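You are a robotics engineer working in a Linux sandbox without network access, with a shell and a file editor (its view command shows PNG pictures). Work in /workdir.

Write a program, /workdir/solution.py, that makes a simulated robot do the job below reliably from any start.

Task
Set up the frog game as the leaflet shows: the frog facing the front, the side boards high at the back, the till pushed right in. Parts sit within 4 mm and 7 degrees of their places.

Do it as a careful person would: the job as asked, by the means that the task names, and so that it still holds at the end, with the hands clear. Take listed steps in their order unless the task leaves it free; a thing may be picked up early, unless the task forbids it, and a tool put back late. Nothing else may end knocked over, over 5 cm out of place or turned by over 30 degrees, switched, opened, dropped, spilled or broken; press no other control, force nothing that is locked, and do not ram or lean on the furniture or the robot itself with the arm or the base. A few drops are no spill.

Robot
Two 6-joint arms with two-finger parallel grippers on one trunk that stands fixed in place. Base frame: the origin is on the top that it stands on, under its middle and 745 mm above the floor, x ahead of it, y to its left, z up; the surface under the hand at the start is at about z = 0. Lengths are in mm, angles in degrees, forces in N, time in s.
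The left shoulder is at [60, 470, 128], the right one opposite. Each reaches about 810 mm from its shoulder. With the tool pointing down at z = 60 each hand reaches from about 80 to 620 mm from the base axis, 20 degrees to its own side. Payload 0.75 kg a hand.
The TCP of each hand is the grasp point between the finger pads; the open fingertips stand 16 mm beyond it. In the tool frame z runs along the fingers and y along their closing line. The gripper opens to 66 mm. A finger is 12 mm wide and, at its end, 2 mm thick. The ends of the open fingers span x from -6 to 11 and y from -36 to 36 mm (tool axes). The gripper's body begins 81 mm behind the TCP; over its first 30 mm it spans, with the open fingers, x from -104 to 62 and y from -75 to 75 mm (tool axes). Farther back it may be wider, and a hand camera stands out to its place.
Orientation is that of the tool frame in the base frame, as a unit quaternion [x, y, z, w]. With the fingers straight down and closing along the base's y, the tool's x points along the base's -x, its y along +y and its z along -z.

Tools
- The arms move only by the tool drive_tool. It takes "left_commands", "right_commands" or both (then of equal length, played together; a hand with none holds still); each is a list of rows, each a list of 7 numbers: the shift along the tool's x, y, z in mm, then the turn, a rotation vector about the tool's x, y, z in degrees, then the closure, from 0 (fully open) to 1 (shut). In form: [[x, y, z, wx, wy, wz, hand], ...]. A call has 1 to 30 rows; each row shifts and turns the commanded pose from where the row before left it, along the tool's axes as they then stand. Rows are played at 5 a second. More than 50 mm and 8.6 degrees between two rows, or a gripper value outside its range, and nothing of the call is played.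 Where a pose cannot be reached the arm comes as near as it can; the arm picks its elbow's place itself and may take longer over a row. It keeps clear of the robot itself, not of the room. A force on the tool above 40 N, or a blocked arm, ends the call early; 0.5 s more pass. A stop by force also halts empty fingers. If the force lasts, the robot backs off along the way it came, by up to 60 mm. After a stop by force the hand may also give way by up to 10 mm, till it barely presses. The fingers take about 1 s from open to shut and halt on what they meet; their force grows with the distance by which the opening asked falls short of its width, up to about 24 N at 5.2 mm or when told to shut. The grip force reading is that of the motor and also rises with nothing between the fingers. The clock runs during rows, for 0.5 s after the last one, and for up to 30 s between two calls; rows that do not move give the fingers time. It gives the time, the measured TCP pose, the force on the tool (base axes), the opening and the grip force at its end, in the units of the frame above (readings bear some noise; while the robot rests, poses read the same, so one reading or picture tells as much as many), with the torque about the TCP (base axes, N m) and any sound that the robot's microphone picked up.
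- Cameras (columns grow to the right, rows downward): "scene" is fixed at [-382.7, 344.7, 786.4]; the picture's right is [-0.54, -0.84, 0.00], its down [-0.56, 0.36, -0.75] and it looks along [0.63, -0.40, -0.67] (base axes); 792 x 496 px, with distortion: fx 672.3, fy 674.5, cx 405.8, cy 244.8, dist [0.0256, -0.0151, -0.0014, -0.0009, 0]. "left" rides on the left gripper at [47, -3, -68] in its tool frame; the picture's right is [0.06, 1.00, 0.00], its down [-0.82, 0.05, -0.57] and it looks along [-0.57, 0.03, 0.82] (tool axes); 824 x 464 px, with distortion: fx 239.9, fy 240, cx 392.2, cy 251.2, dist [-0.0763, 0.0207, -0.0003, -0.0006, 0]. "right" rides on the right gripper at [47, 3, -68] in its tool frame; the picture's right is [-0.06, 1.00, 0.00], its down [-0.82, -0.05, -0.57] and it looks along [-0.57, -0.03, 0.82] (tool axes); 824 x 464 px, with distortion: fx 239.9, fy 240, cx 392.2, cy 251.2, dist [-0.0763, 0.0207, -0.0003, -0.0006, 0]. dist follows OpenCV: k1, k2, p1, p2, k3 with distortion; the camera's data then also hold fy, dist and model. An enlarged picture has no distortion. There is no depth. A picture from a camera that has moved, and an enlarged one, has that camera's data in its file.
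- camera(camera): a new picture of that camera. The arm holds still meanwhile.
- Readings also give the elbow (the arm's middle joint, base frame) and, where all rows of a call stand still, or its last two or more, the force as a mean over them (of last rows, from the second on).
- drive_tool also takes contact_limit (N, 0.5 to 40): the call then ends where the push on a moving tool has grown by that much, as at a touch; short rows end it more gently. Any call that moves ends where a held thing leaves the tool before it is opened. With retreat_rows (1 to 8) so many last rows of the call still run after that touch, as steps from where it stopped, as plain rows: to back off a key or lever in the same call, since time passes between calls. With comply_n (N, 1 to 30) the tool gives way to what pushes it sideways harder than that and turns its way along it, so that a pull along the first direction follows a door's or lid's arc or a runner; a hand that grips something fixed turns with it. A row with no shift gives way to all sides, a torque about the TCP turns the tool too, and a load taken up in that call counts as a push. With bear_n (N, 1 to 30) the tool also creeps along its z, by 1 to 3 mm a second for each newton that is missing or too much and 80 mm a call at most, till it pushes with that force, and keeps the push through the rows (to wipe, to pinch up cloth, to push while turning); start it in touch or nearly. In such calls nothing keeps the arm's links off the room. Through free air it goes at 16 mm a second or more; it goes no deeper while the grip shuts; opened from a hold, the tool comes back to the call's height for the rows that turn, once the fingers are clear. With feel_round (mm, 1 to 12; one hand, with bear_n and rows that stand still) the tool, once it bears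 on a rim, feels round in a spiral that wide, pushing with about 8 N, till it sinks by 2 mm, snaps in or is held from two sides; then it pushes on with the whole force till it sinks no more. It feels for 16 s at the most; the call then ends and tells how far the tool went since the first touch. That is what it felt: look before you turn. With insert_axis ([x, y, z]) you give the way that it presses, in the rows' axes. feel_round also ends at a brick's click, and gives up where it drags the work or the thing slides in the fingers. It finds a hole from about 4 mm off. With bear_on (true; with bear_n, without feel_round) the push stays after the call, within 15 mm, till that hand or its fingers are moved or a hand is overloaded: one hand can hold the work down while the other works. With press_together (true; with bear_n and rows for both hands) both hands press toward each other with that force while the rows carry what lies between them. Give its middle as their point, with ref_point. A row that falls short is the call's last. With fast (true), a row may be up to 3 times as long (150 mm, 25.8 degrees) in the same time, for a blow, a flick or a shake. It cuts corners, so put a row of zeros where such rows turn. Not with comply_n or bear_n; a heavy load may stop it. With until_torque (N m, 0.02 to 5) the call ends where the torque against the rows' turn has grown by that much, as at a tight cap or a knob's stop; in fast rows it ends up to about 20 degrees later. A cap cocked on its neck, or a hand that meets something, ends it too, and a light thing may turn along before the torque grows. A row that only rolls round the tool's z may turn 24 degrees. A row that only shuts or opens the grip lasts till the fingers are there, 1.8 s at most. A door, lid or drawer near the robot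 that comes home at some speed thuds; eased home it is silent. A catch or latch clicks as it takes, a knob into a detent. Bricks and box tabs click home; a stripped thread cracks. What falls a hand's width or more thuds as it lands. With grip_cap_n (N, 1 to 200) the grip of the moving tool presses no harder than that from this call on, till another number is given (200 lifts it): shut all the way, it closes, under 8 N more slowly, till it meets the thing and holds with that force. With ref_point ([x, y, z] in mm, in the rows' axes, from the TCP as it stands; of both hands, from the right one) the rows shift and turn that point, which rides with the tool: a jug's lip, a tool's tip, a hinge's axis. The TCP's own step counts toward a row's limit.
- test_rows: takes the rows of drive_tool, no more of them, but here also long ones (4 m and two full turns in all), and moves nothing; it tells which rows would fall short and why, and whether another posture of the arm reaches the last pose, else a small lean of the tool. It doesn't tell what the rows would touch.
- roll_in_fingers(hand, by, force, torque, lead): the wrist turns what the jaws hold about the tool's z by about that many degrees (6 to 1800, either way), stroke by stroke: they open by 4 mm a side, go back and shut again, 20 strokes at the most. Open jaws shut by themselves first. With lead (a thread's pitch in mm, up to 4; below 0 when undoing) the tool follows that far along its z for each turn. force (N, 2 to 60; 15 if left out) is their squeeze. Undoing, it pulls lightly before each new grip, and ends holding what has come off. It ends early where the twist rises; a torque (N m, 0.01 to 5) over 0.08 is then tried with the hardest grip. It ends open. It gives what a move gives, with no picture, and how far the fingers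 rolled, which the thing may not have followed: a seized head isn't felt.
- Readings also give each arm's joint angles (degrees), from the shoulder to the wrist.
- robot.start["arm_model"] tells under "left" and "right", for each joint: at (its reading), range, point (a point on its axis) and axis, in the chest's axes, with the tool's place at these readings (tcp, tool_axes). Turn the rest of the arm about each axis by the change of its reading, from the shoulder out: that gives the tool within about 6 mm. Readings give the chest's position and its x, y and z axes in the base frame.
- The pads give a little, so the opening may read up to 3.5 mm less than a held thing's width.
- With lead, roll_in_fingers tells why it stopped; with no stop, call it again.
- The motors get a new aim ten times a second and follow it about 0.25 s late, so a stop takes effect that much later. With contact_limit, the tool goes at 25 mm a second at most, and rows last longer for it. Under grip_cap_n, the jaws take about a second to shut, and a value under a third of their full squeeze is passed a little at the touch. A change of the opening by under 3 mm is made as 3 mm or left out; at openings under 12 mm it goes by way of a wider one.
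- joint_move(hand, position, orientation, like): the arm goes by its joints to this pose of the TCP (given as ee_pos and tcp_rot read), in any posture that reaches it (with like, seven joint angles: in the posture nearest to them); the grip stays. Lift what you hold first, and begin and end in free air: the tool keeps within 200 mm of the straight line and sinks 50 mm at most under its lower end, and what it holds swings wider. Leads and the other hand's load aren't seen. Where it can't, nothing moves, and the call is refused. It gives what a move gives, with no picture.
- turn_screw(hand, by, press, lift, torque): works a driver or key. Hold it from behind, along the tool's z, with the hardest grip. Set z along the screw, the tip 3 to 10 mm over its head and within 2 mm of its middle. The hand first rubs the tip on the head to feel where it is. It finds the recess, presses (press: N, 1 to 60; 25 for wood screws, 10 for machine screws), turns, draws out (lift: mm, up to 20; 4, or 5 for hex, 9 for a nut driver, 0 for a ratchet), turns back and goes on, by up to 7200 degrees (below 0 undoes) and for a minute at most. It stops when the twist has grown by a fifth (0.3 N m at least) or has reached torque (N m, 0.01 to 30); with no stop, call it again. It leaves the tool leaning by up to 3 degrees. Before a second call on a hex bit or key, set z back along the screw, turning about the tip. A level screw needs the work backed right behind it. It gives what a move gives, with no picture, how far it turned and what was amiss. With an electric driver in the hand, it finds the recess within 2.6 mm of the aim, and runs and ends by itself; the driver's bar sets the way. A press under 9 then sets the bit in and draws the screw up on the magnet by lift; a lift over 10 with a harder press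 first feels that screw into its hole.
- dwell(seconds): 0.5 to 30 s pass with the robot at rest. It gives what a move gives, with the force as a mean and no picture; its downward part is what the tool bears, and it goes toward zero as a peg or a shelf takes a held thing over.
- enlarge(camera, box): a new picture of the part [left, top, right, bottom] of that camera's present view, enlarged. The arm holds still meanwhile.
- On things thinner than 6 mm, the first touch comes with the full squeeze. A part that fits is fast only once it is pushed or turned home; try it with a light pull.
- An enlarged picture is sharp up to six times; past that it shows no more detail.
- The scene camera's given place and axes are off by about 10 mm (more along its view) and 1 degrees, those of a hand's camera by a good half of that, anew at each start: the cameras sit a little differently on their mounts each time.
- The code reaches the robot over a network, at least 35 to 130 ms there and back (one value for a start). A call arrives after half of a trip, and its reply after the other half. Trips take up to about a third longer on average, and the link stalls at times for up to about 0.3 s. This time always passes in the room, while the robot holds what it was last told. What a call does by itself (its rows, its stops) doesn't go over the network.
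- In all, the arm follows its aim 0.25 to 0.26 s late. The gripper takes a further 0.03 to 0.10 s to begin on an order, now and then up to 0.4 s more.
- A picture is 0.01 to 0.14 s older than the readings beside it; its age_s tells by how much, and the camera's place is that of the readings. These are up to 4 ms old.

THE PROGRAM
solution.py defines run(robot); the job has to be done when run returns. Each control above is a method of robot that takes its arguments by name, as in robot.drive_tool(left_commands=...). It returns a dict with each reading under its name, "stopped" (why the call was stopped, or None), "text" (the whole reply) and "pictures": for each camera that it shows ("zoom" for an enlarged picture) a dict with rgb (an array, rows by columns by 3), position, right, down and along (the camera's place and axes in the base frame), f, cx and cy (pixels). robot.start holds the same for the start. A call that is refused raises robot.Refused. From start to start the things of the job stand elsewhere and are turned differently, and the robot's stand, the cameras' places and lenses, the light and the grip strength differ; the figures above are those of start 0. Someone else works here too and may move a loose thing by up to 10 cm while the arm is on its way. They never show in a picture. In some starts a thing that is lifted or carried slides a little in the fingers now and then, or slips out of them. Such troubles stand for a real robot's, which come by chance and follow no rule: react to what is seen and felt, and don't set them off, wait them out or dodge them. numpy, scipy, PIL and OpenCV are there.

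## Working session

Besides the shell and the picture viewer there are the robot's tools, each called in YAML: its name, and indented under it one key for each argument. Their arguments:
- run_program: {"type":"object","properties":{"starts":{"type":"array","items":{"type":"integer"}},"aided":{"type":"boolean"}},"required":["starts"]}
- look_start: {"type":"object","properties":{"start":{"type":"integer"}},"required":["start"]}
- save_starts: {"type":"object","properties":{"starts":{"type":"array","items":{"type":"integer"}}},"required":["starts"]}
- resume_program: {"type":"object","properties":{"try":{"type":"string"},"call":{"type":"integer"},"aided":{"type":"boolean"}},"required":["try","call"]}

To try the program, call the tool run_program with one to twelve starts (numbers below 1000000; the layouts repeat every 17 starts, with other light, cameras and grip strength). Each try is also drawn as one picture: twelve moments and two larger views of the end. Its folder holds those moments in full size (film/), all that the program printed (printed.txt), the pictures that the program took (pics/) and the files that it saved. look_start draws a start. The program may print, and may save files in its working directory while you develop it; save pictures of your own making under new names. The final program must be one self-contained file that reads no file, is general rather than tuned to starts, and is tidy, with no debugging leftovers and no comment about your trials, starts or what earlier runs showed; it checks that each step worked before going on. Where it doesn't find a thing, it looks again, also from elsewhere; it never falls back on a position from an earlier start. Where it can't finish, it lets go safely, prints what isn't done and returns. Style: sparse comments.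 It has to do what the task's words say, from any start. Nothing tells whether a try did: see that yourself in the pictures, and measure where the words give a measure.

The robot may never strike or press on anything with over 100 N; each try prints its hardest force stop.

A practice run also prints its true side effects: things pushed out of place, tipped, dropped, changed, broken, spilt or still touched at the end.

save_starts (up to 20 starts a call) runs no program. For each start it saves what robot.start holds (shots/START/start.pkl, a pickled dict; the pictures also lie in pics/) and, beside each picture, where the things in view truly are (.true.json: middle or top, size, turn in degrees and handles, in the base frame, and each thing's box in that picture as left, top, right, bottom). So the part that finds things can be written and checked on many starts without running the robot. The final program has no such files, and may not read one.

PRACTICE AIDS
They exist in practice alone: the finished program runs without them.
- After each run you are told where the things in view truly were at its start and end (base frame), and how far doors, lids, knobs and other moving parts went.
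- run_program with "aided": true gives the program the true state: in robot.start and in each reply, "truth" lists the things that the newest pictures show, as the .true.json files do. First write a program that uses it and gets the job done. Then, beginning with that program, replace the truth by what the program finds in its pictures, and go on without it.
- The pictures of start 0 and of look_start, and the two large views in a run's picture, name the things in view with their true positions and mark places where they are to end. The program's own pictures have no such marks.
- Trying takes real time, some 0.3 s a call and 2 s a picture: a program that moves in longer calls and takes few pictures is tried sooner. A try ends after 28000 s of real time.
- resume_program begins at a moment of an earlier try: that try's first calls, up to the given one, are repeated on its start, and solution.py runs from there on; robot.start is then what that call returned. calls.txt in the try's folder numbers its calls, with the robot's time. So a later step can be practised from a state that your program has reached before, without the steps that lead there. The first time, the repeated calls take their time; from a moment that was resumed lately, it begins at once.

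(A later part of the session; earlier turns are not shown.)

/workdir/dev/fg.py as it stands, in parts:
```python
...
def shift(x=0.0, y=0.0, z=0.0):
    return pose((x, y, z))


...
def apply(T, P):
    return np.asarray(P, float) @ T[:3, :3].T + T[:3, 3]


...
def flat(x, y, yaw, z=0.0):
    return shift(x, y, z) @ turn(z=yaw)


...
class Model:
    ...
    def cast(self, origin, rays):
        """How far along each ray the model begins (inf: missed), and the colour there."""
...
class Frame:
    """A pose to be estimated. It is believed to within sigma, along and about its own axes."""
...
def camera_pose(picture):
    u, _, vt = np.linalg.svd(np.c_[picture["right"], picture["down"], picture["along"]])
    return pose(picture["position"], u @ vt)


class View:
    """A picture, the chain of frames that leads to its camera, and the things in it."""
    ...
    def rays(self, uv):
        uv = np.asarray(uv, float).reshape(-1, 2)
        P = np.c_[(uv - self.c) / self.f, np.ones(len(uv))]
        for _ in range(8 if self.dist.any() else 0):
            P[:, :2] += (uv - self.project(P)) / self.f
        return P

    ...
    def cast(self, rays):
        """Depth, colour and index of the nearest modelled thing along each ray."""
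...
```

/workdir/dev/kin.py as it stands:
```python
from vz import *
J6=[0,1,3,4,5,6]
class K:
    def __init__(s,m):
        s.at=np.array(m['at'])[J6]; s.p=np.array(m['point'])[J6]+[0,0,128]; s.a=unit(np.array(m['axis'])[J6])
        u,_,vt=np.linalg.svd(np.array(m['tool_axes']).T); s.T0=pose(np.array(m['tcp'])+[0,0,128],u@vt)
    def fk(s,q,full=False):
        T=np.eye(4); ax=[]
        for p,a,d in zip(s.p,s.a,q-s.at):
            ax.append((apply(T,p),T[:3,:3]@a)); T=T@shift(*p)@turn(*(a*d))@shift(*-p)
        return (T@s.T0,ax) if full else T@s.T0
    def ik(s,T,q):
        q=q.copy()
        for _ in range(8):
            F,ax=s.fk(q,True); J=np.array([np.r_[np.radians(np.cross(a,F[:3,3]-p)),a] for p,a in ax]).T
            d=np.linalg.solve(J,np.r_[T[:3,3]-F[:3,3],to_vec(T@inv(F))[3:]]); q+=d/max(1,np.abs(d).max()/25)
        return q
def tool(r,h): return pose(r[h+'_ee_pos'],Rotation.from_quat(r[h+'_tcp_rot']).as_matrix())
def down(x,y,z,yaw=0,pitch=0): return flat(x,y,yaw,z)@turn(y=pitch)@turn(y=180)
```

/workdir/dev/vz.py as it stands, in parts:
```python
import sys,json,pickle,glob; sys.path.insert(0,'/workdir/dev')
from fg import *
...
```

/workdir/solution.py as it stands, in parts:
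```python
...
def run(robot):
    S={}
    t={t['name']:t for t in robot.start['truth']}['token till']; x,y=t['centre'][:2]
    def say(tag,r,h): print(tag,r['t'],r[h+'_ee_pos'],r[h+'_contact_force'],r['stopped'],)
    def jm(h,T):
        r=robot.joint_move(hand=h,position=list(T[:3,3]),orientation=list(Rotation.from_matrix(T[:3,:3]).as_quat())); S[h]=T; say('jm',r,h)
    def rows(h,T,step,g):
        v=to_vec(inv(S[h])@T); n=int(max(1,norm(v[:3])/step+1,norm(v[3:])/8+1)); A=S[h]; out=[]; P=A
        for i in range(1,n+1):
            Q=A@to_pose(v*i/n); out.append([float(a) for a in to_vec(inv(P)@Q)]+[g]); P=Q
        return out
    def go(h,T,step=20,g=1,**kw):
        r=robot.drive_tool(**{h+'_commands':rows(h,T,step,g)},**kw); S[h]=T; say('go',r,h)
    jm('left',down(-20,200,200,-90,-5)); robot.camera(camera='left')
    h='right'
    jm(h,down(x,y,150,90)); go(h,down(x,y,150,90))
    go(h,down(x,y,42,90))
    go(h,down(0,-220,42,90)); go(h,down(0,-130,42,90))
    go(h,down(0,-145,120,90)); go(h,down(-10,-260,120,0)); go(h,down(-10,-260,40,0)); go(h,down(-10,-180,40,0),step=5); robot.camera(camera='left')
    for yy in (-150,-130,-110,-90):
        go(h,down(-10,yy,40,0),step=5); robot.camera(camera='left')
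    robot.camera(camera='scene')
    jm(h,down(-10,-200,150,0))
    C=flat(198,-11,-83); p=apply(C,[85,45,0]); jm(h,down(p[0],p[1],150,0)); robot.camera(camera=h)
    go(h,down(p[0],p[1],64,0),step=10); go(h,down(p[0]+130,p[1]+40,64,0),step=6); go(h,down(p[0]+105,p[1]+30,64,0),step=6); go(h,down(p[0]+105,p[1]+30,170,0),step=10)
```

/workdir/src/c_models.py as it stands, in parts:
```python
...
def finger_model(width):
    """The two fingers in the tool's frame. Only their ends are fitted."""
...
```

View /tmp/a.png

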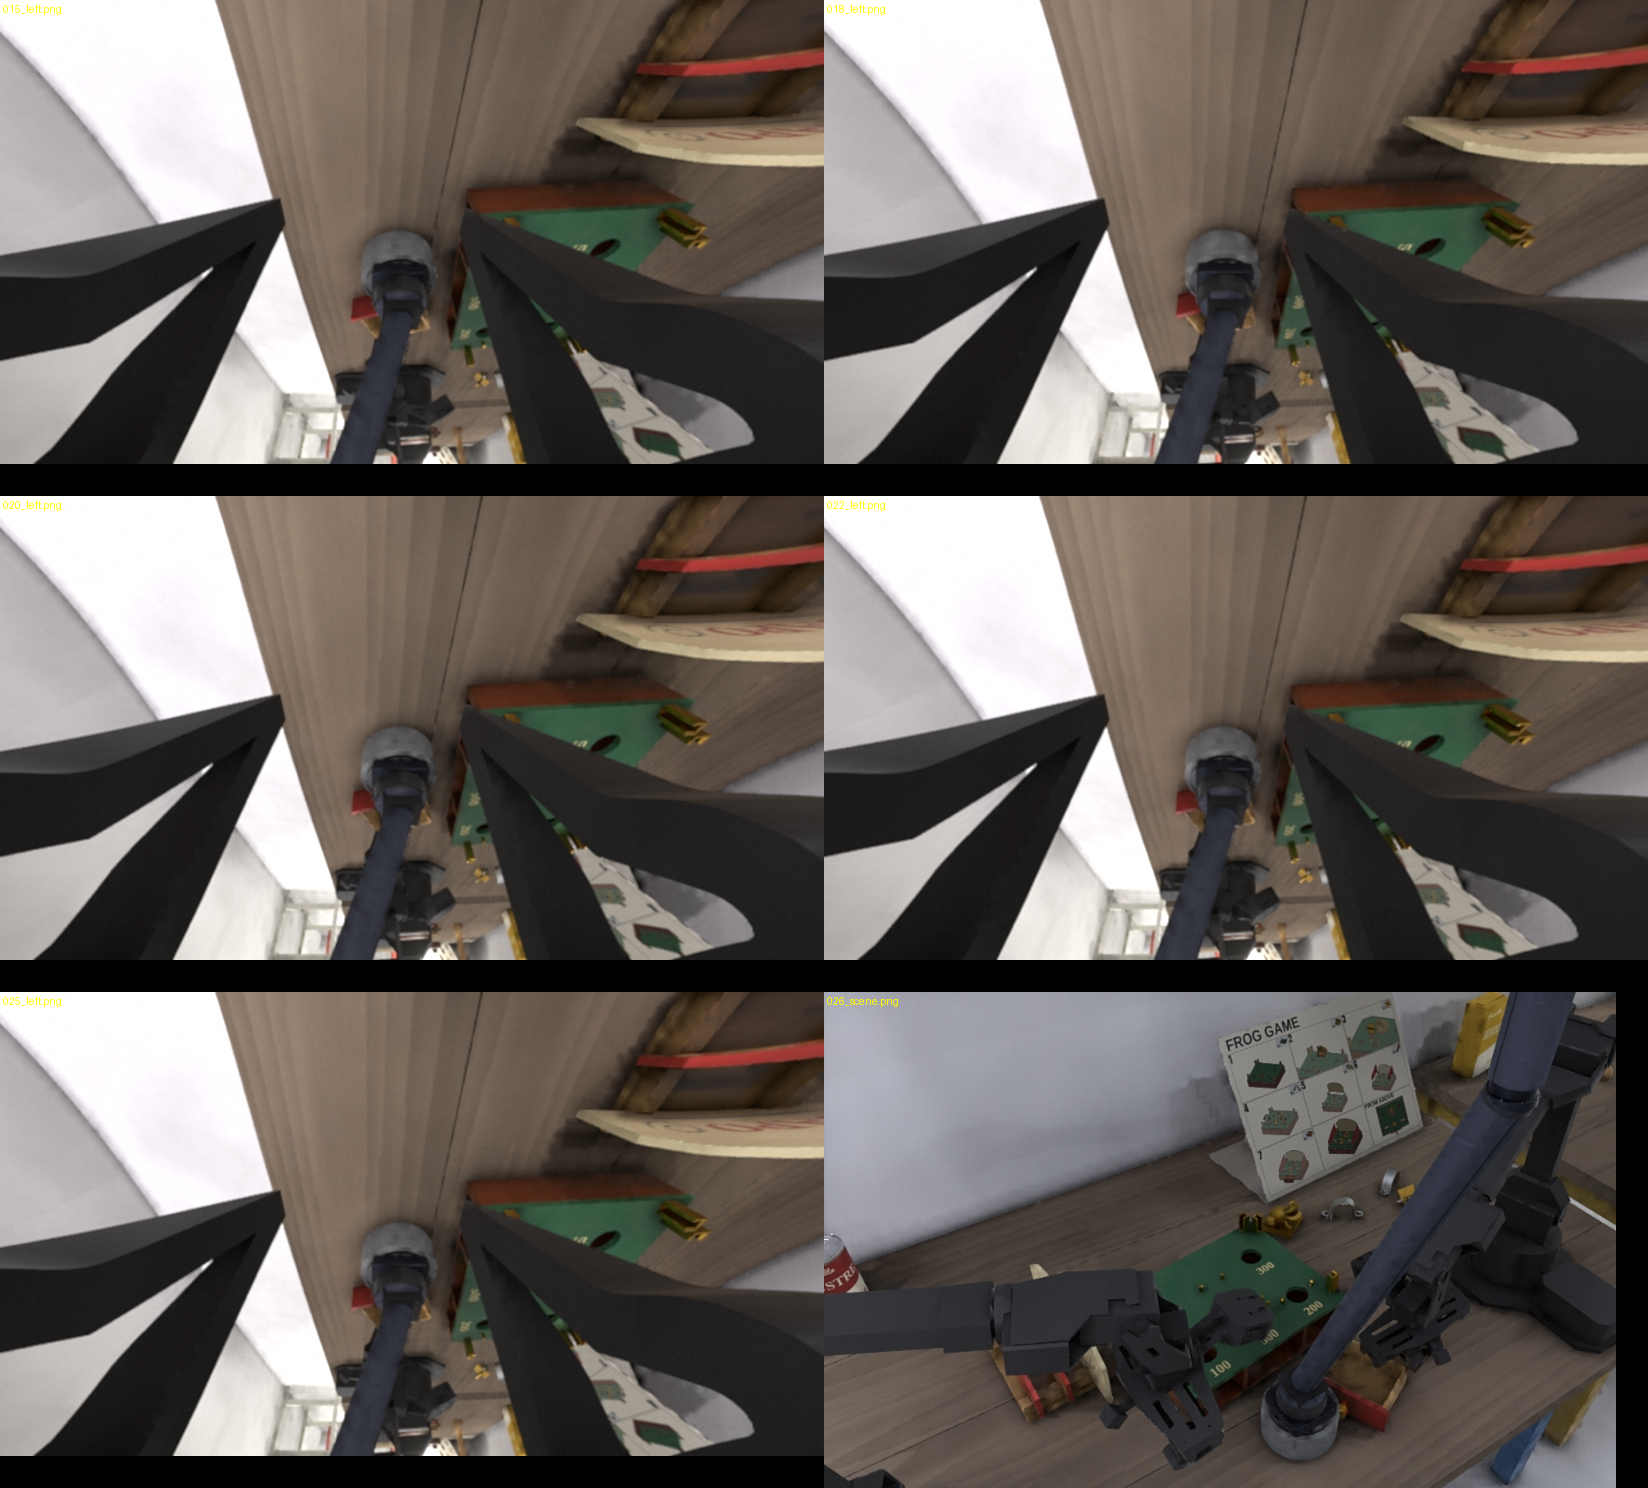

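```bash
cd /workdir
cat > /tmp/t7.py <<'E'
import sys; sys.path.insert(0,'/workdir/dev')
from kin import *
def rect(T,x0,x1,y0,y1): return apply(T,[(x0,y0,0),(x1,y0,0),(x1,y1,0),(x0,y1,0)])[:,:2]
def pd(P,p): return -cv2.pointPolygonTest(P.astype(np.float32),(float(p[0]),float(p[1])),True)
def gap(A,B): return min(min(pd(A,p) for p in B),min(pd(B,p) for p in A))
def lane(C): return min(pd(rect(C,-58,58,-207,-110),(0,0)),pd(rect(C,-9,9,-227,-110),(0,0)))-48
import itertools
im=np.full((3*520,6*330,3),255,np.uint8)
for s in range(17):
    th={}
    for f in glob.glob(f'shots/{s}/pics/*.true.json'):
        for t in json.load(open(f))['things']: th[t['name']+str(t['centre'])]=t
    g=lambda n:[t for t in th.values() if n in t['name']]
    c=g('cabinet')[0]; C=flat(*c['centre'][:2],c['yaw']); m=apply(inv(C),[0,0,0])
    R=lambda t: rect(flat(*t['centre'][:2],t['yaw']),-t['size'][0]/2,t['size'][0]/2,-t['size'][1]/2,t['size'][1]/2)
    rack=R(g('rest')[0]); leaf=R(g('leaflet')[0]); till=R(g('till')[0]); out=[]
    for sg in (1,-1):
        best=None
        for dx,dy,a in itertools.product(range(-45,46,5),range(-45,46,5),(0,10,15,20,26)):
            if np.hypot(dx,dy)>43: continue
            N=flat(c['centre'][0]+dx,c['centre'][1]+dy,c['yaw']+sg*a); B=rect(N,-140,140,-110,110)
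            if pd(B,(0,0))<55 or gap(B,leaf)<5 or apply(inv(N),[0,0,0])[0]*sg>0: continue
            l=lane(N)
            if best is None or l>best[0]: best=(round(l),dx,dy,a,'rack',round(gap(B,rack)),'till',round(gap(B,till)),N)
        out.append(best)
    print(s,c['centre'][:2],c['yaw'],'mast',m[:2].round(),'lane',round(lane(C)),'|',out[0][:-1],out[1][:-1])
    o=np.array([(s%6)*330+165,(s//6)*520+420]); px=lambda P:(o+np.c_[-P[:,1],-P[:,0]]*0.3*[1,1]+[-30,-150]).astype(np.int32)
    for t in th.values(): cv2.polylines(im,[px(R(t))],True,(0,0,0),1)
    N=out[0][-1]; cv2.polylines(im,[px(rect(N,-140,140,-110,110)),px(rect(N,-58,58,-227,-110))],True,(0,0,255),1)
    cv2.circle(im,tuple(px(np.zeros((1,2)))[0].tolist()),14,(255,0,0),1); cv2.putText(im,str(s),tuple(px(np.array([[-100,0]]))[0].tolist()),0,.5,(0,0,0))
im=np.vstack([im[k*520+50:k*520+320] for k in range(3)])
cv2.imwrite('/tmp/a.png',im)
E
python3 /tmp/t7.py
```

```text
0 [198.0, -11.0] -83.0 mast [ -35. -195.] lane -60 | (53, 30, -30, 26, 'rack', 46, 'till', 64) (-9, 15, 40, 26, 'rack', 0, 'till', 109)
1 [233.0, 6.0] -76.0 mast [ -51. -228.] lane -27 | (81, 30, -30, 26, 'rack', 71, 'till', 43) (12, 40, -10, 26, 'rack', 78, 'till', 92)
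2 [229.0, -12.0] -71.0 mast [ -86. -213.] lane -20 | (107, 30, -30, 26, 'rack', 117, 'till', 61) (0, 30, 30, 26, 'rack', 58, 'till', 106)
3 [214.0, -15.0] -100.0 mast [  22. -213.] lane -42 | (10, 15, -40, 26, 'rack', 94, 'till', 44) (50, 30, 30, 26, 'rack', 9, 'till', 138)
4 [199.0, -40.0] -91.0 mast [ -37. -200.] lane -55 | (57, 15, -40, 26, 'rack', 99, 'till', -1) (-9, 15, 40, 26, 'rack', 43, 'till', 95)
5 [198.0, -22.0] -79.0 mast [ -59. -190.] lane -47 | (73, 30, -30, 26, 'rack', 54, 'till', 70) (-19, 40, 0, 26, 'rack', 55, 'till', 109)
6 [225.0, 16.0] -82.0 mast [ -15. -225.] lane -42 | (48, 30, -30, 26, 'rack', 60, 'till', 58) (22, 15, 40, 26, 'rack', 23, 'till', 94)
7 [241.0, -5.0] -83.0 mast [ -34. -239.] lane -20 | (71, 15, -40, 26, 'rack', 69, 'till', 51) (22, 40, 15, 26, 'rack', 21, 'till', 125)
8 [186.0, -78.0] -92.0 mast [ -71. -189.] lane -35 | (84, 15, -40, 26, 'rack', 91, 'till', -10) (-19, 40, 0, 26, 'rack', 62, 'till', -1)
9 [180.0, -50.0] -90.0 mast [ -50. -180.] lane -56 | (51, 35, -20, 26, 'rack', 106, 'till', -7) (-29, 40, -15, 26, 'rack', 116, 'till', 13)
10 [210.0, -31.0] -84.0 mast [ -53. -206.] lane -49 | (73, 15, -40, 26, 'rack', 64, 'till', 1) (-6, 40, -10, 26, 'rack', 56, 'till', 64)
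11 [234.0, -32.0] -73.0 mast [ -99. -214.] lane -6 | (119, 30, -30, 26, 'rack', 139, 'till', 23) (2, 40, -10, 26, 'rack', 137, 'till', 76)
12 [201.0, -8.0] -77.0 mast [ -53. -194.] lane -53 | (69, 30, -30, 26, 'rack', 68, 'till', -14) (-17, 40, -5, 26, 'rack', 65, 'till', 40)Traceback (most recent call last):
  File "/tmp/t7.py", line 16, in <module>
    rack=R(g('rest')[0]); leaf=R(g('leaflet')[0]); till=R(g('till')[0]); out=[]
                                 ~~~~~~~~~~~~^^^
IndexError: list index out of range
```

View /tmp/a.png

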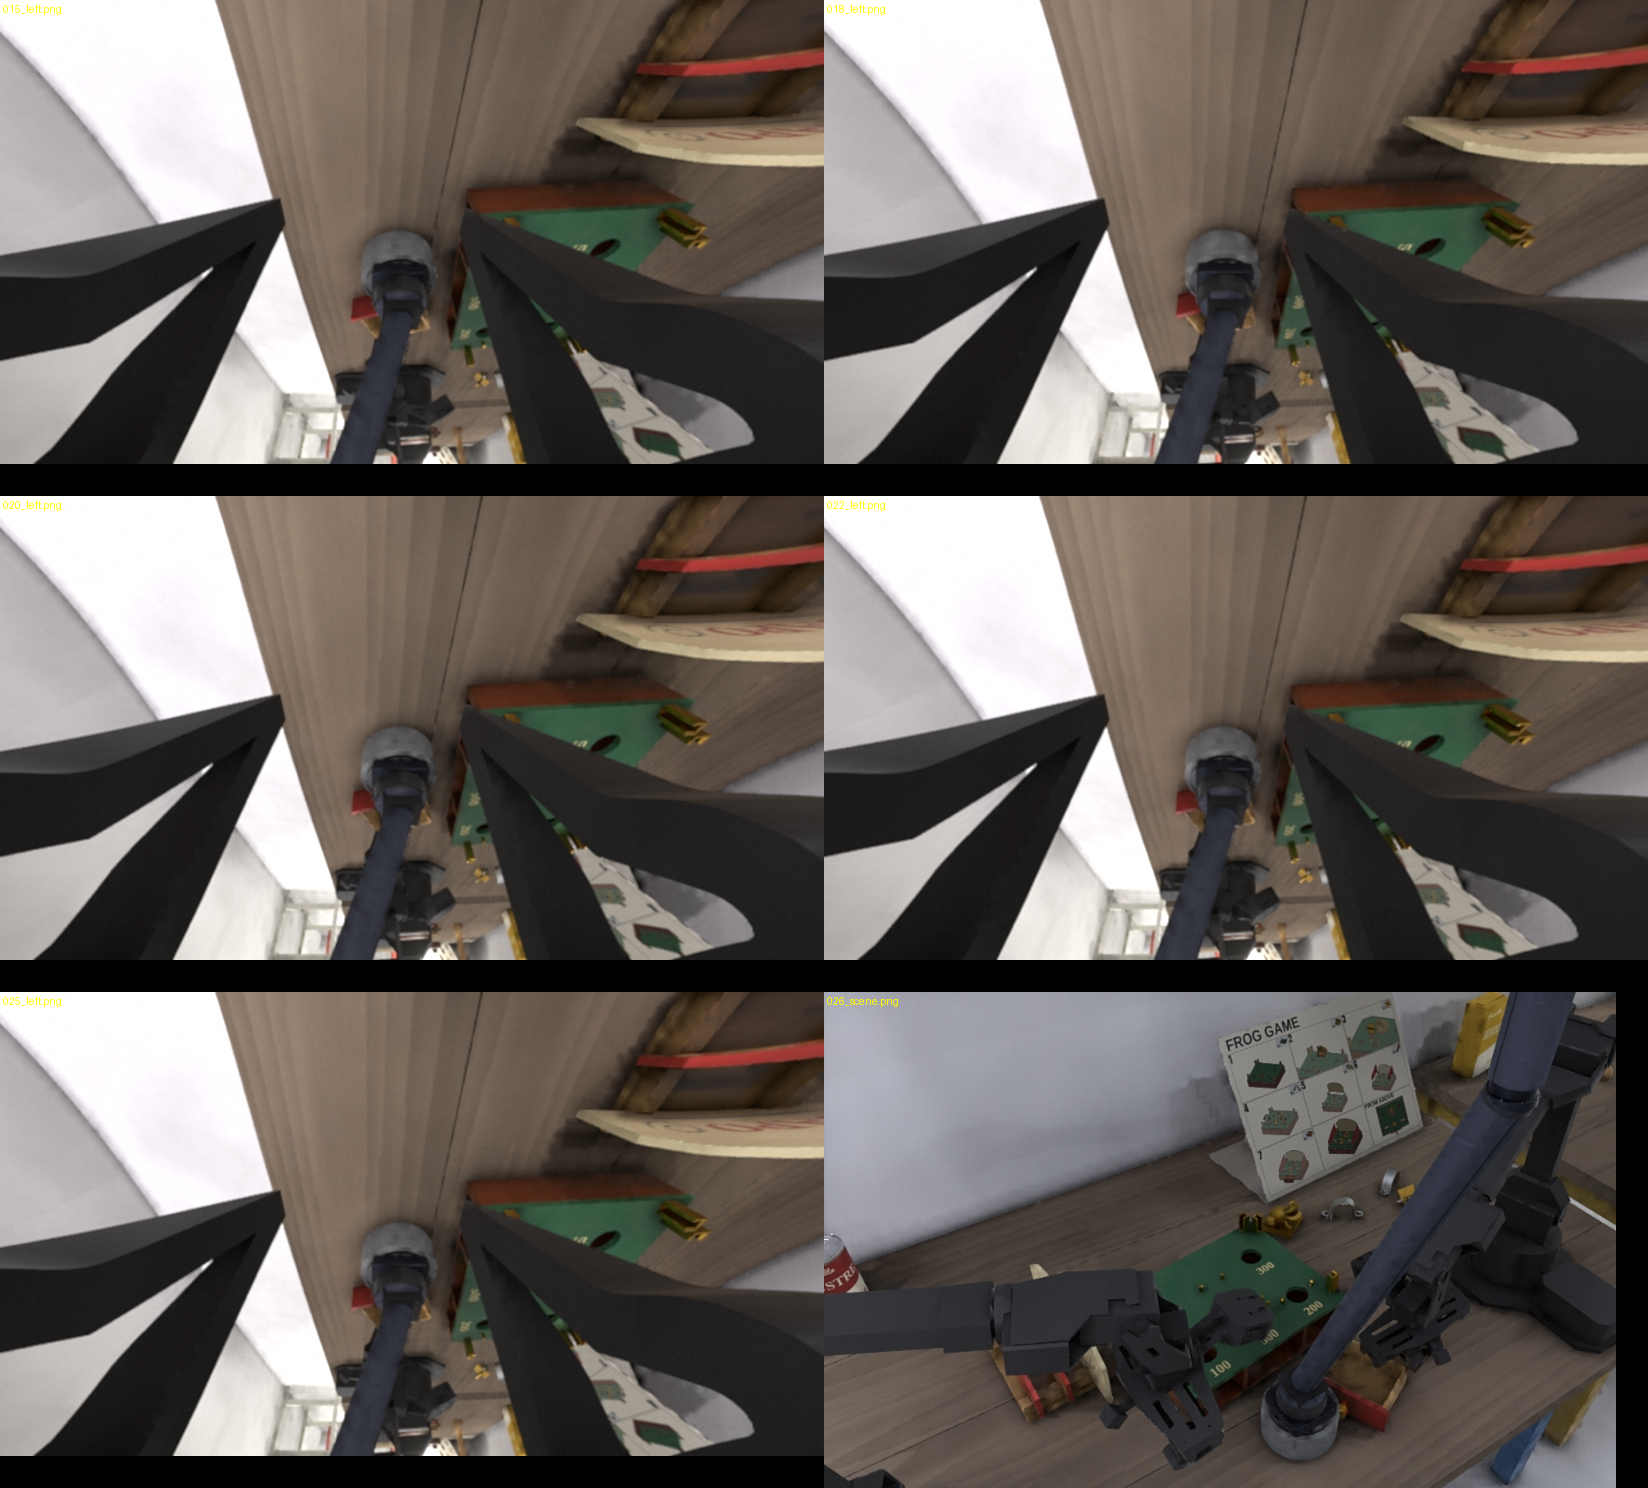

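```bash
cd /workdir; python3 - <<'E'
s=open('solution.py').read()
i=s.index("    jm('left'")
s=s[:i]+'''    S['right']=None
    jm('left',down(270,260,230,-90,-55)); 
    for yaw in (0,90,45):
        jm('right',down(270,-110,200,yaw)); robot.camera(camera='left')
    robot.enlarge(camera='scene',box=[330,20,560,250])
    jm('left',down(300,330,260,0))
    h='right'; C=flat(198,-11,-83)
    p=apply(C,[131,-84.5,0]); jm(h,down(p[0],p[1],170,7)); go(h,down(p[0],p[1],95,7),g=0,step=10); robot.camera(camera=h)
    go(h,S[h],g=1); robot.camera(camera=h)
    for k in range(1,7):
        go(h,down(p[0]+22*k,p[1]-10*k,95,7+6*k),step=4)
    robot.camera(camera=h)
    go(h,S[h],g=0); go(h,shift(0,0,100)@S[h],g=0)
'''
open('solution.py','w').write(s)
E
sed -i "s/leaf=R(g('leaflet')\[0\])/leaf=R(g('leaflet')[0]) if g('leaflet') else rack+2000/; s/for s in range(17)/for s in range(13,17)/" /tmp/t7.py; python3 /tmp/t7.py
```

```text
13 [200.0, -7.0] -87.0 mast [ -17. -199.] lane -56 | (39, 15, -40, 26, 'rack', 63, 'till', 51) (8, 15, 40, 26, 'rack', -15, 'till', 153)
14 [232.0, 10.0] -87.0 mast [  -2. -232.] lane -43 | (40, 15, -40, 26, 'rack', 131, 'till', -23) (37, 15, 40, 26, 'rack', 90, 'till', 61)
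15 [221.0, -15.0] -78.0 mast [ -61. -213.] lane -41 | (84, 30, -30, 26, 'rack', 101, 'till', 15) (2, 40, 0, 26, 'rack', 89, 'till', 73)
16 [201.0, -62.0] -87.0 mast [ -72. -197.] lane -34 | (88, 15, -40, 26, 'rack', 108, 'till', -31) (-11, 40, 5, 26, 'rack', 90, 'till', 34)
```

run_program:
  starts: [0]
  aided: true

```text
start 0: the program ran to its end; ended at 32 s after 23 calls; force stops 0; side effects: none; picture: runs/012_start0/film.png
truly, at the start (base frame, mm): frog game cabinet middle [198.0, -11.0, 48.0], turned -83.0 degrees; arched back board middle [277.0, 202.0, 66.0], turned 3.0 degrees; sloping side board middle [273.0, 286.0, 46.0], turned 3.0 degrees; little bridge middle [305.0, -323.0, 19.0], turned -124.0 degrees; sloping side board middle [275.0, 244.0, 46.0], turned 3.0 degrees; little bridge middle [325.0, -454.0, 19.0], turned -64.0 degrees; brass frog middle [340.0, -219.0, 29.0], turned -60.0 degrees; paddle wheel middle [270.0, -449.0, 15.0], turned -2.0 degrees; token till middle [80.0, -266.0, 21.0], turned -128.0 degrees; board rest middle [275.0, 244.0, 12.0], turned -87.0 degrees; game leaflet middle [518.0, -433.0, 133.0], turned -86.0 degrees
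truly, at the end (base frame, mm): frog game cabinet middle [245.0, -55.0, 48.0], turned -57.0 degrees; arched back board middle [277.0, 202.0, 66.0], turned 3.0 degrees; sloping side board middle [273.0, 286.0, 46.0], turned 3.0 degrees; little bridge middle [305.0, -323.0, 19.0], turned -124.0 degrees; sloping side board middle [275.0, 244.0, 46.0], turned 3.0 degrees; little bridge middle [325.0, -454.0, 19.0], turned -64.0 degrees; brass frog middle [340.0, -219.0, 29.0], turned -60.0 degrees; paddle wheel middle [270.0, -449.0, 15.0], turned -2.0 degrees; token till middle [80.0, -266.0, 21.0], turned -128.0 degrees; board rest middle [275.0, 244.0, 12.0], turned -87.0 degrees; game leaflet middle [518.0, -433.0, 133.0], turned -86.0 degrees; brass polish tin middle [565.0, 470.0, 55.0], turned -80.0 degrees
jm 2.7 [270.0, 259.9, 225.4] [6.0, -1.5, 1.3] None
jm 3.9 [271.3, -108.8, 188.2] [5.4, 8.1, 1.4] None
jm 6.0 [270.4, -110.1, 188.0] [1.5, 1.8, -2.1] None
jm 7.4 [270.6, -109.9, 188.1] [3.0, 5.7, 0.9] None
jm 10.1 [297.8, 331.4, 254.1] [-5.8, 2.5, -4.6] None
jm 11.6 [131.4, -151.0, 162.7] [1.9, 7.2, 1.8] None
go 13.8 [130.4, -152.6, 93.8] [1.4, 0.6, 3.7] None
go 15.9 [130.8, -156.7, 90.8] [0.1, -4.0, 7.5] None
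go 18.1 [139.8, -160.4, 89.0] [-5.4, 7.7, 0.8] None
go 20.1 [167.1, -172.1, 87.0] [-2.6, 2.9, 0.5] None
go 22.1 [189.4, -181.6, 87.2] [-0.9, 3.9, -0.2] None
go 24.1 [211.5, -191.0, 86.9] [-2.1, 3.7, 0.0] None
go 26.1 [232.4, -203.1, 87.2] [-4.1, -0.4, -0.3] None
go 28.2 [253.0, -212.8, 87.7] [-5.5, -0.5, 0.2] None
go 29.8 [257.3, -215.8, 87.6] [-0.5, -0.1, -0.4] None
go 31.6 [261.2, -212.7, 182.8] [0.0, 1.8, -3.4] None
```

```bash
cd /workdir; d=runs/012_start0; ls $d/pics | grep png; python3 - <<'E'
import cv2,glob,numpy as np
d='/workdir/runs/012_start0/pics/'
L=[cv2.imread(f) for f in sorted(glob.glob(d+'*_left.png'))[1:]]
g=lambda i:(255*(i/255.)**0.55).astype(np.uint8)
a=np.hstack([cv2.resize(g(i)[100:464,260:540][::-1,::-1],None,fx=1.7,fy=1.7,interpolation=cv2.INTER_CUBIC) for i in L])
R=[cv2.imread(f) for f in sorted(glob.glob(d+'*_right.png'))[2:]]
b=np.hstack(R); b=cv2.resize(b,None,fx=a.shape[1]/b.shape[1],fy=a.shape[1]/b.shape[1])
cv2.imwrite('/tmp/a.png',np.vstack([a,b]))
E
```

```text
000_left.png
000_right.png
000_scene.png
003_left.png
006_left.png
008_left.png
009_zoom.png
014_right.png
016_right.png
025_right.png
```

View /tmp/a.png

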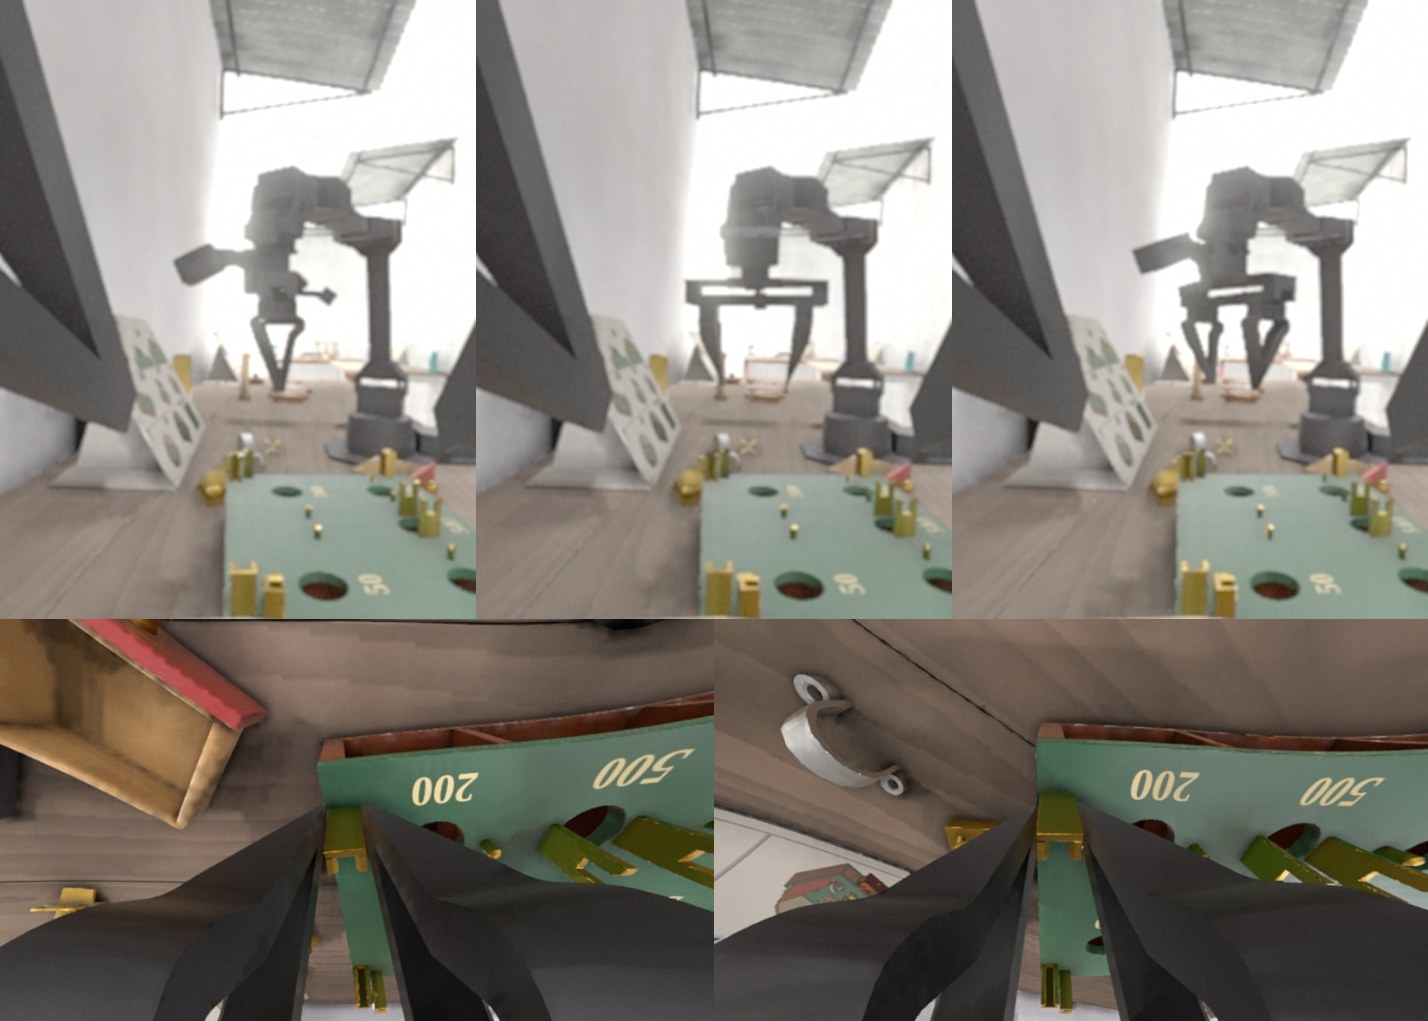

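```bash
cd /workdir
cat > /tmp/t8.py <<'E'
import sys; sys.path.insert(0,'/workdir/dev')
from kin import *
FM=finger_model(66)
def stats(p,r,h,C,tag):
    T=tool(r,h); v=View(p,[Frame(camera_pose(p))]).add(CABINET,[Frame(C)]).add(finger_model(r[h+'_width']),[Frame(T)])
    uv=np.mgrid[8:824:10,8:464:10].reshape(2,-1).T; rays=v.rays(uv); d,c,i=v.cast(rays); cam=camera_pose(p); w=rays@cam[:3,:3].T; P=cam[:3,3]-w*(cam[2,3]/w[:,2:])
    px=v.rgb[uv[:,1],uv[:,0]]; L=np.log(px+8); f=np.c_[L[:,1],L[:,0]-L[:,1],L[:,2]-L[:,1]]
    tab=(i<0)&(w[:,2]<0)&(P[:,0]>-40)&(P[:,0]<560)&(np.abs(P[:,1])<350)&(uv[:,1]<240)
    m=lambda k:np.median(f[k],0) if k.sum()>10 else np.full(3,np.nan)
    t,g,b=m(tab),m(c==GREEN),m(c==BLACK)
    print(tag,h[0],round(p['f']),tab.sum(),'table',t,'fing',b,'t-f',t-b,'g-t',g-t)
for s in range(0,17,1):
    r=pickle.load(open(f'shots/{s}/start.pkl','rb')); c=[t for t in json.load(open(f'shots/{s}/pics/000_scene.true.json'))['things'] if 'cabinet' in t['name']][0]
    for h in ('left','right'): stats(r['pictures'][h],r,h,flat(*c['centre'][:2],c['yaw']),s)
d=pickle.load(open('runs/006_start8/data.pkl','rb'))
for tag,h,p,r,t in d['shots'][4:22:2]: stats(p,r,h,flat(186,-78,-92),'8')
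d=pickle.load(open('runs/006_start1/data.pkl','rb'))
for tag,h,p,r,t in d['shots'][38:56:2]: stats(p,r,h,flat(233,6,-76),'1')
E
python3 /tmp/t8.py
```

```text
0 l 240 904 table [ 4.3   0.15 -0.15] fing [ 3.49  0.04 -0.01] t-f [ 0.82  0.11 -0.14] g-t [ 0.18 -0.46 -0.08]
0 r 240 974 table [ 4.35  0.15 -0.14] fing [ 3.66  0.05 -0.02] t-f [ 0.69  0.1  -0.12] g-t [ 0.15 -0.42 -0.04]
1 l 240 705 table [ 4.79  0.09 -0.12] fing [ 4.03 -0.01  0.02] t-f [ 0.76  0.1  -0.14] g-t [ 0.2  -0.38 -0.03]
1 r 240 844 table [ 4.56  0.09 -0.12] fing [ 3.75 -0.02  0.02] t-f [ 0.8   0.11 -0.14] g-t [ 0.06 -0.49 -0.06]
2 l 240 705 table [ 4.35  0.14 -0.15] fing [3.53 0.04 0.  ] t-f [ 0.81  0.1  -0.15] g-t [ 0.2  -0.4  -0.04]
2 r 240 749 table [ 4.48  0.21 -0.17] fing [ 3.73  0.1  -0.03] t-f [ 0.75  0.1  -0.14] g-t [ 0.08 -0.46 -0.05]
3 l 240 841 table [ 4.44  0.11 -0.11] fing [3.78 0.01 0.01] t-f [ 0.66  0.1  -0.12] g-t [ 0.1  -0.49 -0.09]
3 r 240 922 table [ 4.52  0.09 -0.08] fing [ 3.86 -0.02  0.05] t-f [ 0.66  0.11 -0.12] g-t [ 0.12 -0.41 -0.04]
4 l 240 898 table [ 4.45  0.2  -0.18] fing [ 3.77  0.08 -0.04] t-f [ 0.68  0.12 -0.14] g-t [ 0.11 -0.44 -0.07]
4 r 240 886 table [ 4.78  0.15 -0.17] fing [ 4.07  0.04 -0.04] t-f [ 0.71  0.12 -0.13] g-t [ 0.21 -0.4  -0.03]
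5 l 240 973 table [ 4.63  0.01 -0.11] fing [ 3.79 -0.11  0.03] t-f [ 0.84  0.11 -0.13] g-t [ 0.06 -0.43 -0.07]
5 r 240 711 table [ 4.32  0.13 -0.19] fing [ 3.57  0.02 -0.07] t-f [ 0.75  0.11 -0.12] g-t [nan nan nan]
6 l 240 745 table [ 4.27  0.1  -0.07] fing [ 3.74 -0.02  0.08] t-f [ 0.53  0.12 -0.15] g-t [ 0.32 -0.45 -0.07]
6 r 240 808 table [ 4.45  0.09 -0.08] fing [ 3.9  -0.01  0.05] t-f [ 0.55  0.1  -0.13] g-t [ 0.24 -0.38 -0.01]
7 l 240 757 table [ 4.5   0.11 -0.12] fing [3.71 0.   0.04] t-f [ 0.79  0.11 -0.15] g-t [ 0.16 -0.38 -0.04]
7 r 240 825 table [ 4.56  0.11 -0.1 ] fing [ 3.77 -0.    0.03] t-f [ 0.79  0.11 -0.13] g-t [ 0.07 -0.45 -0.06]
8 l 240 1042 table [ 4.44  0.1  -0.06] fing [ 3.75 -0.02  0.08] t-f [ 0.7   0.12 -0.14] g-t [ 0.13 -0.44 -0.08]
8 r 240 883 table [ 4.44  0.12 -0.09] fing [3.7  0.   0.04] t-f [ 0.75  0.11 -0.13] g-t [ 0.16 -0.42 -0.04]
9 l 240 881 table [ 4.34  0.1  -0.11] fing [ 3.71 -0.02  0.03] t-f [ 0.63  0.12 -0.14] g-t [ 0.13 -0.44 -0.07]
9 r 240 990 table [ 4.55  0.05 -0.11] fing [ 3.84 -0.07  0.02] t-f [ 0.72  0.11 -0.13] g-t [ 0.15 -0.43 -0.04]
10 l 240 815 table [ 4.49  0.16 -0.17] fing [ 3.94  0.05 -0.03] t-f [ 0.55  0.11 -0.14] g-t [ 0.26 -0.36 -0.03]
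10 r 240 712 table [ 4.54  0.11 -0.14] fing [ 3.75 -0.   -0.01] t-f [ 0.79  0.11 -0.13] g-t [ 0.04 -0.45 -0.05]
11 l 240 726 table [ 4.31  0.18 -0.15] fing [ 3.44  0.08 -0.02] t-f [ 0.86  0.1  -0.13] g-t [ 0.19 -0.37 -0.03]
11 r 240 771 table [ 4.36  0.17 -0.19] fing [ 3.52  0.07 -0.06] t-f [ 0.84  0.11 -0.13] g-t [ 0.13 -0.45 -0.04]
12 l 240 850 table [ 4.35  0.04 -0.11] fing [ 3.47 -0.08  0.05] t-f [ 0.88  0.12 -0.16] g-t [ 0.13 -0.37 -0.04]
12 r 240 999 table [ 4.54  0.1  -0.14] fing [ 3.81 -0.01 -0.01] t-f [ 0.73  0.11 -0.13] g-t [ 0.12 -0.46 -0.05]
13 l 240 781 table [ 4.22  0.19 -0.14] fing [3.46 0.08 0.  ] t-f [ 0.76  0.1  -0.14] g-t [ 0.16 -0.45 -0.06]
13 r 240 732 table [ 4.66  0.17 -0.11] fing [3.93 0.07 0.03] t-f [ 0.73  0.1  -0.14] g-t [ 0.13 -0.39 -0.04]
14 l 240 734 table [ 4.54  0.07 -0.04] fing [ 3.64 -0.04  0.1 ] t-f [ 0.89  0.11 -0.14] g-t [ 0.16 -0.44 -0.07]
14 r 240 886 table [ 4.41  0.09 -0.06] fing [ 3.72 -0.03  0.08] t-f [ 0.68  0.11 -0.13] g-t [ 0.2  -0.43 -0.04]
15 l 240 805 table [ 4.51  0.22 -0.2 ] fing [ 3.75  0.11 -0.07] t-f [ 0.76  0.11 -0.14] g-t [ 0.07 -0.44 -0.07]
15 r 240 891 table [ 4.56  0.17 -0.17] fing [ 3.85  0.06 -0.05] t-f [ 0.7   0.11 -0.13] g-t [ 0.17 -0.41 -0.03]
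16 l 240 987 table [ 4.26  0.1  -0.1 ] fing [ 3.57 -0.    0.02] t-f [ 0.7   0.1  -0.12] g-t [ 0.11 -0.4  -0.04]
16 r 240 898 table [ 4.41  0.08 -0.08] fing [ 3.86 -0.03  0.03] t-f [ 0.55  0.11 -0.11] g-t [ 0.34 -0.38 -0.01]
8 r 240 1022 table [ 4.86  0.1  -0.08] fing [4.03 0.01 0.03] t-f [ 0.83  0.09 -0.11] g-t [-0.07 -0.42 -0.08]
8 r 240 879 table [ 4.8   0.1  -0.09] fing [ 3.89 -0.    0.02] t-f [ 0.91  0.11 -0.11] g-t [-0.07 -0.44 -0.08]
8 r 240 1209 table [ 4.91  0.1  -0.08] fing [ 4.03 -0.    0.02] t-f [ 0.88  0.1  -0.11] g-t [-0.1  -0.42 -0.09]
8 r 240 689 table [ 4.7   0.1  -0.09] fing [ 3.92 -0.    0.03] t-f [ 0.78  0.1  -0.11] g-t [ 0.11 -0.41 -0.06]
8 r 240 592 table [ 4.61  0.11 -0.08] fing [ 3.61 -0.    0.  ] t-f [ 1.    0.11 -0.09] g-t [ 0.05 -0.45 -0.1 ]
8 r 240 751 table [ 4.67  0.11 -0.08] fing [3.75 0.   0.03] t-f [ 0.91  0.11 -0.12] g-t [ 0.06 -0.4  -0.05]
8 r 240 501 table [ 4.62  0.11 -0.09] fing [4.   0.   0.03] t-f [ 0.62  0.11 -0.13] g-t [ 0.3  -0.37 -0.01]
8 r 240 766 table [ 4.71  0.12 -0.09] fing [ 3.99 -0.    0.04] t-f [ 0.72  0.12 -0.12] g-t [ 0.12 -0.43 -0.05]
8 r 240 681 table [ 4.81  0.1  -0.11] fing [3.98 0.   0.02] t-f [ 0.83  0.1  -0.13] g-t [ 0.01 -0.41 -0.03]
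1 l 240 1080 table [ 4.97  0.09 -0.1 ] fing [ 4.38 -0.02  0.  ] t-f [ 0.59  0.1  -0.1 ] g-t [ 0.01 -0.43 -0.08]
1 l 240 989 table [ 4.89  0.09 -0.1 ] fing [ 4.17 -0.02 -0.01] t-f [ 0.73  0.11 -0.09] g-t [-0.   -0.44 -0.09]
1 l 240 1142 table [ 4.94  0.09 -0.1 ] fing [ 4.29 -0.02 -0.01] t-f [ 0.65  0.11 -0.1 ] g-t [ 0.   -0.41 -0.07]
1 l 240 683 table [ 5.21  0.08 -0.2 ] fing [ 4.18 -0.01 -0.01] t-f [ 1.02  0.09 -0.19] g-t [-0.14 -0.42  0.02]
1 l 240 753 table [ 4.98  0.09 -0.12] fing [ 4.05 -0.01 -0.01] t-f [ 0.93  0.1  -0.11] g-t [ 0.04 -0.46 -0.08]
1 l 240 1075 table [ 4.9   0.09 -0.09] fing [4.1  0.   0.01] t-f [ 0.8   0.09 -0.1 ] g-t [ 0.12 -0.43 -0.12]
1 l 240 557 table [ 4.97  0.09 -0.1 ] fing [ 4.44 -0.01  0.  ] t-f [ 0.53  0.11 -0.1 ] g-t [ 0.13 -0.37 -0.06]
1 l 240 802 table [ 5.02  0.09 -0.12] fing [ 4.26 -0.01 -0.01] t-f [ 0.75  0.11 -0.11] g-t [ 0.04 -0.45 -0.06]
1 l 240 718 table [ 4.91  0.09 -0.1 ] fing [ 4.3  -0.02 -0.01] t-f [ 0.61  0.11 -0.09] g-t [ 0.05 -0.43 -0.08]
```

```bash
cd /workdir; python3 - <<'E'
import pickle
d=pickle.load(open('runs/006_start1/data.pkl','rb'))
for i,(h,c,r) in enumerate(d['log']):
    for l in r['text'].split('\n'):
        if not l.startswith(('t:','left_','right_','chest')) and 'joints allow' not in l: print(i,h,l[:400])
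E
```

```text
10 right right hand out of reach, approached as far as the arm can: row 6 (row 6: the arm is stretched; short by 10.0 mm and 0.0 degrees)
11 right right hand out of reach, approached as far as the arm can: row 3 (row 3: the arm is stretched; short by 10.0 mm and 1.0 degrees)
12 right right hand out of reach, approached as far as the arm can: row 2 (row 2: the arm is stretched; short by 2.0 mm and 4.0 degrees)
13 right right hand out of reach, approached as far as the arm can: row 1 (row 1: the arm is stretched; short by 3.0 mm and 4.0 degrees)
14 right right hand out of reach, approached as far as the arm can: row 1 (row 1: the arm is stretched; short by 23.0 mm and 0.0 degrees)
20 right right hand out of reach, approached as far as the arm can: row 2 (row 2: joint 6 at its end (1 is at the shoulder); short by 1.0 mm and 6.0 degrees)
47 left left hand out of reach, approached as far as the arm can: row 6 (row 6: the arm is stretched; short by 16.0 mm and 0.0 degrees)
```

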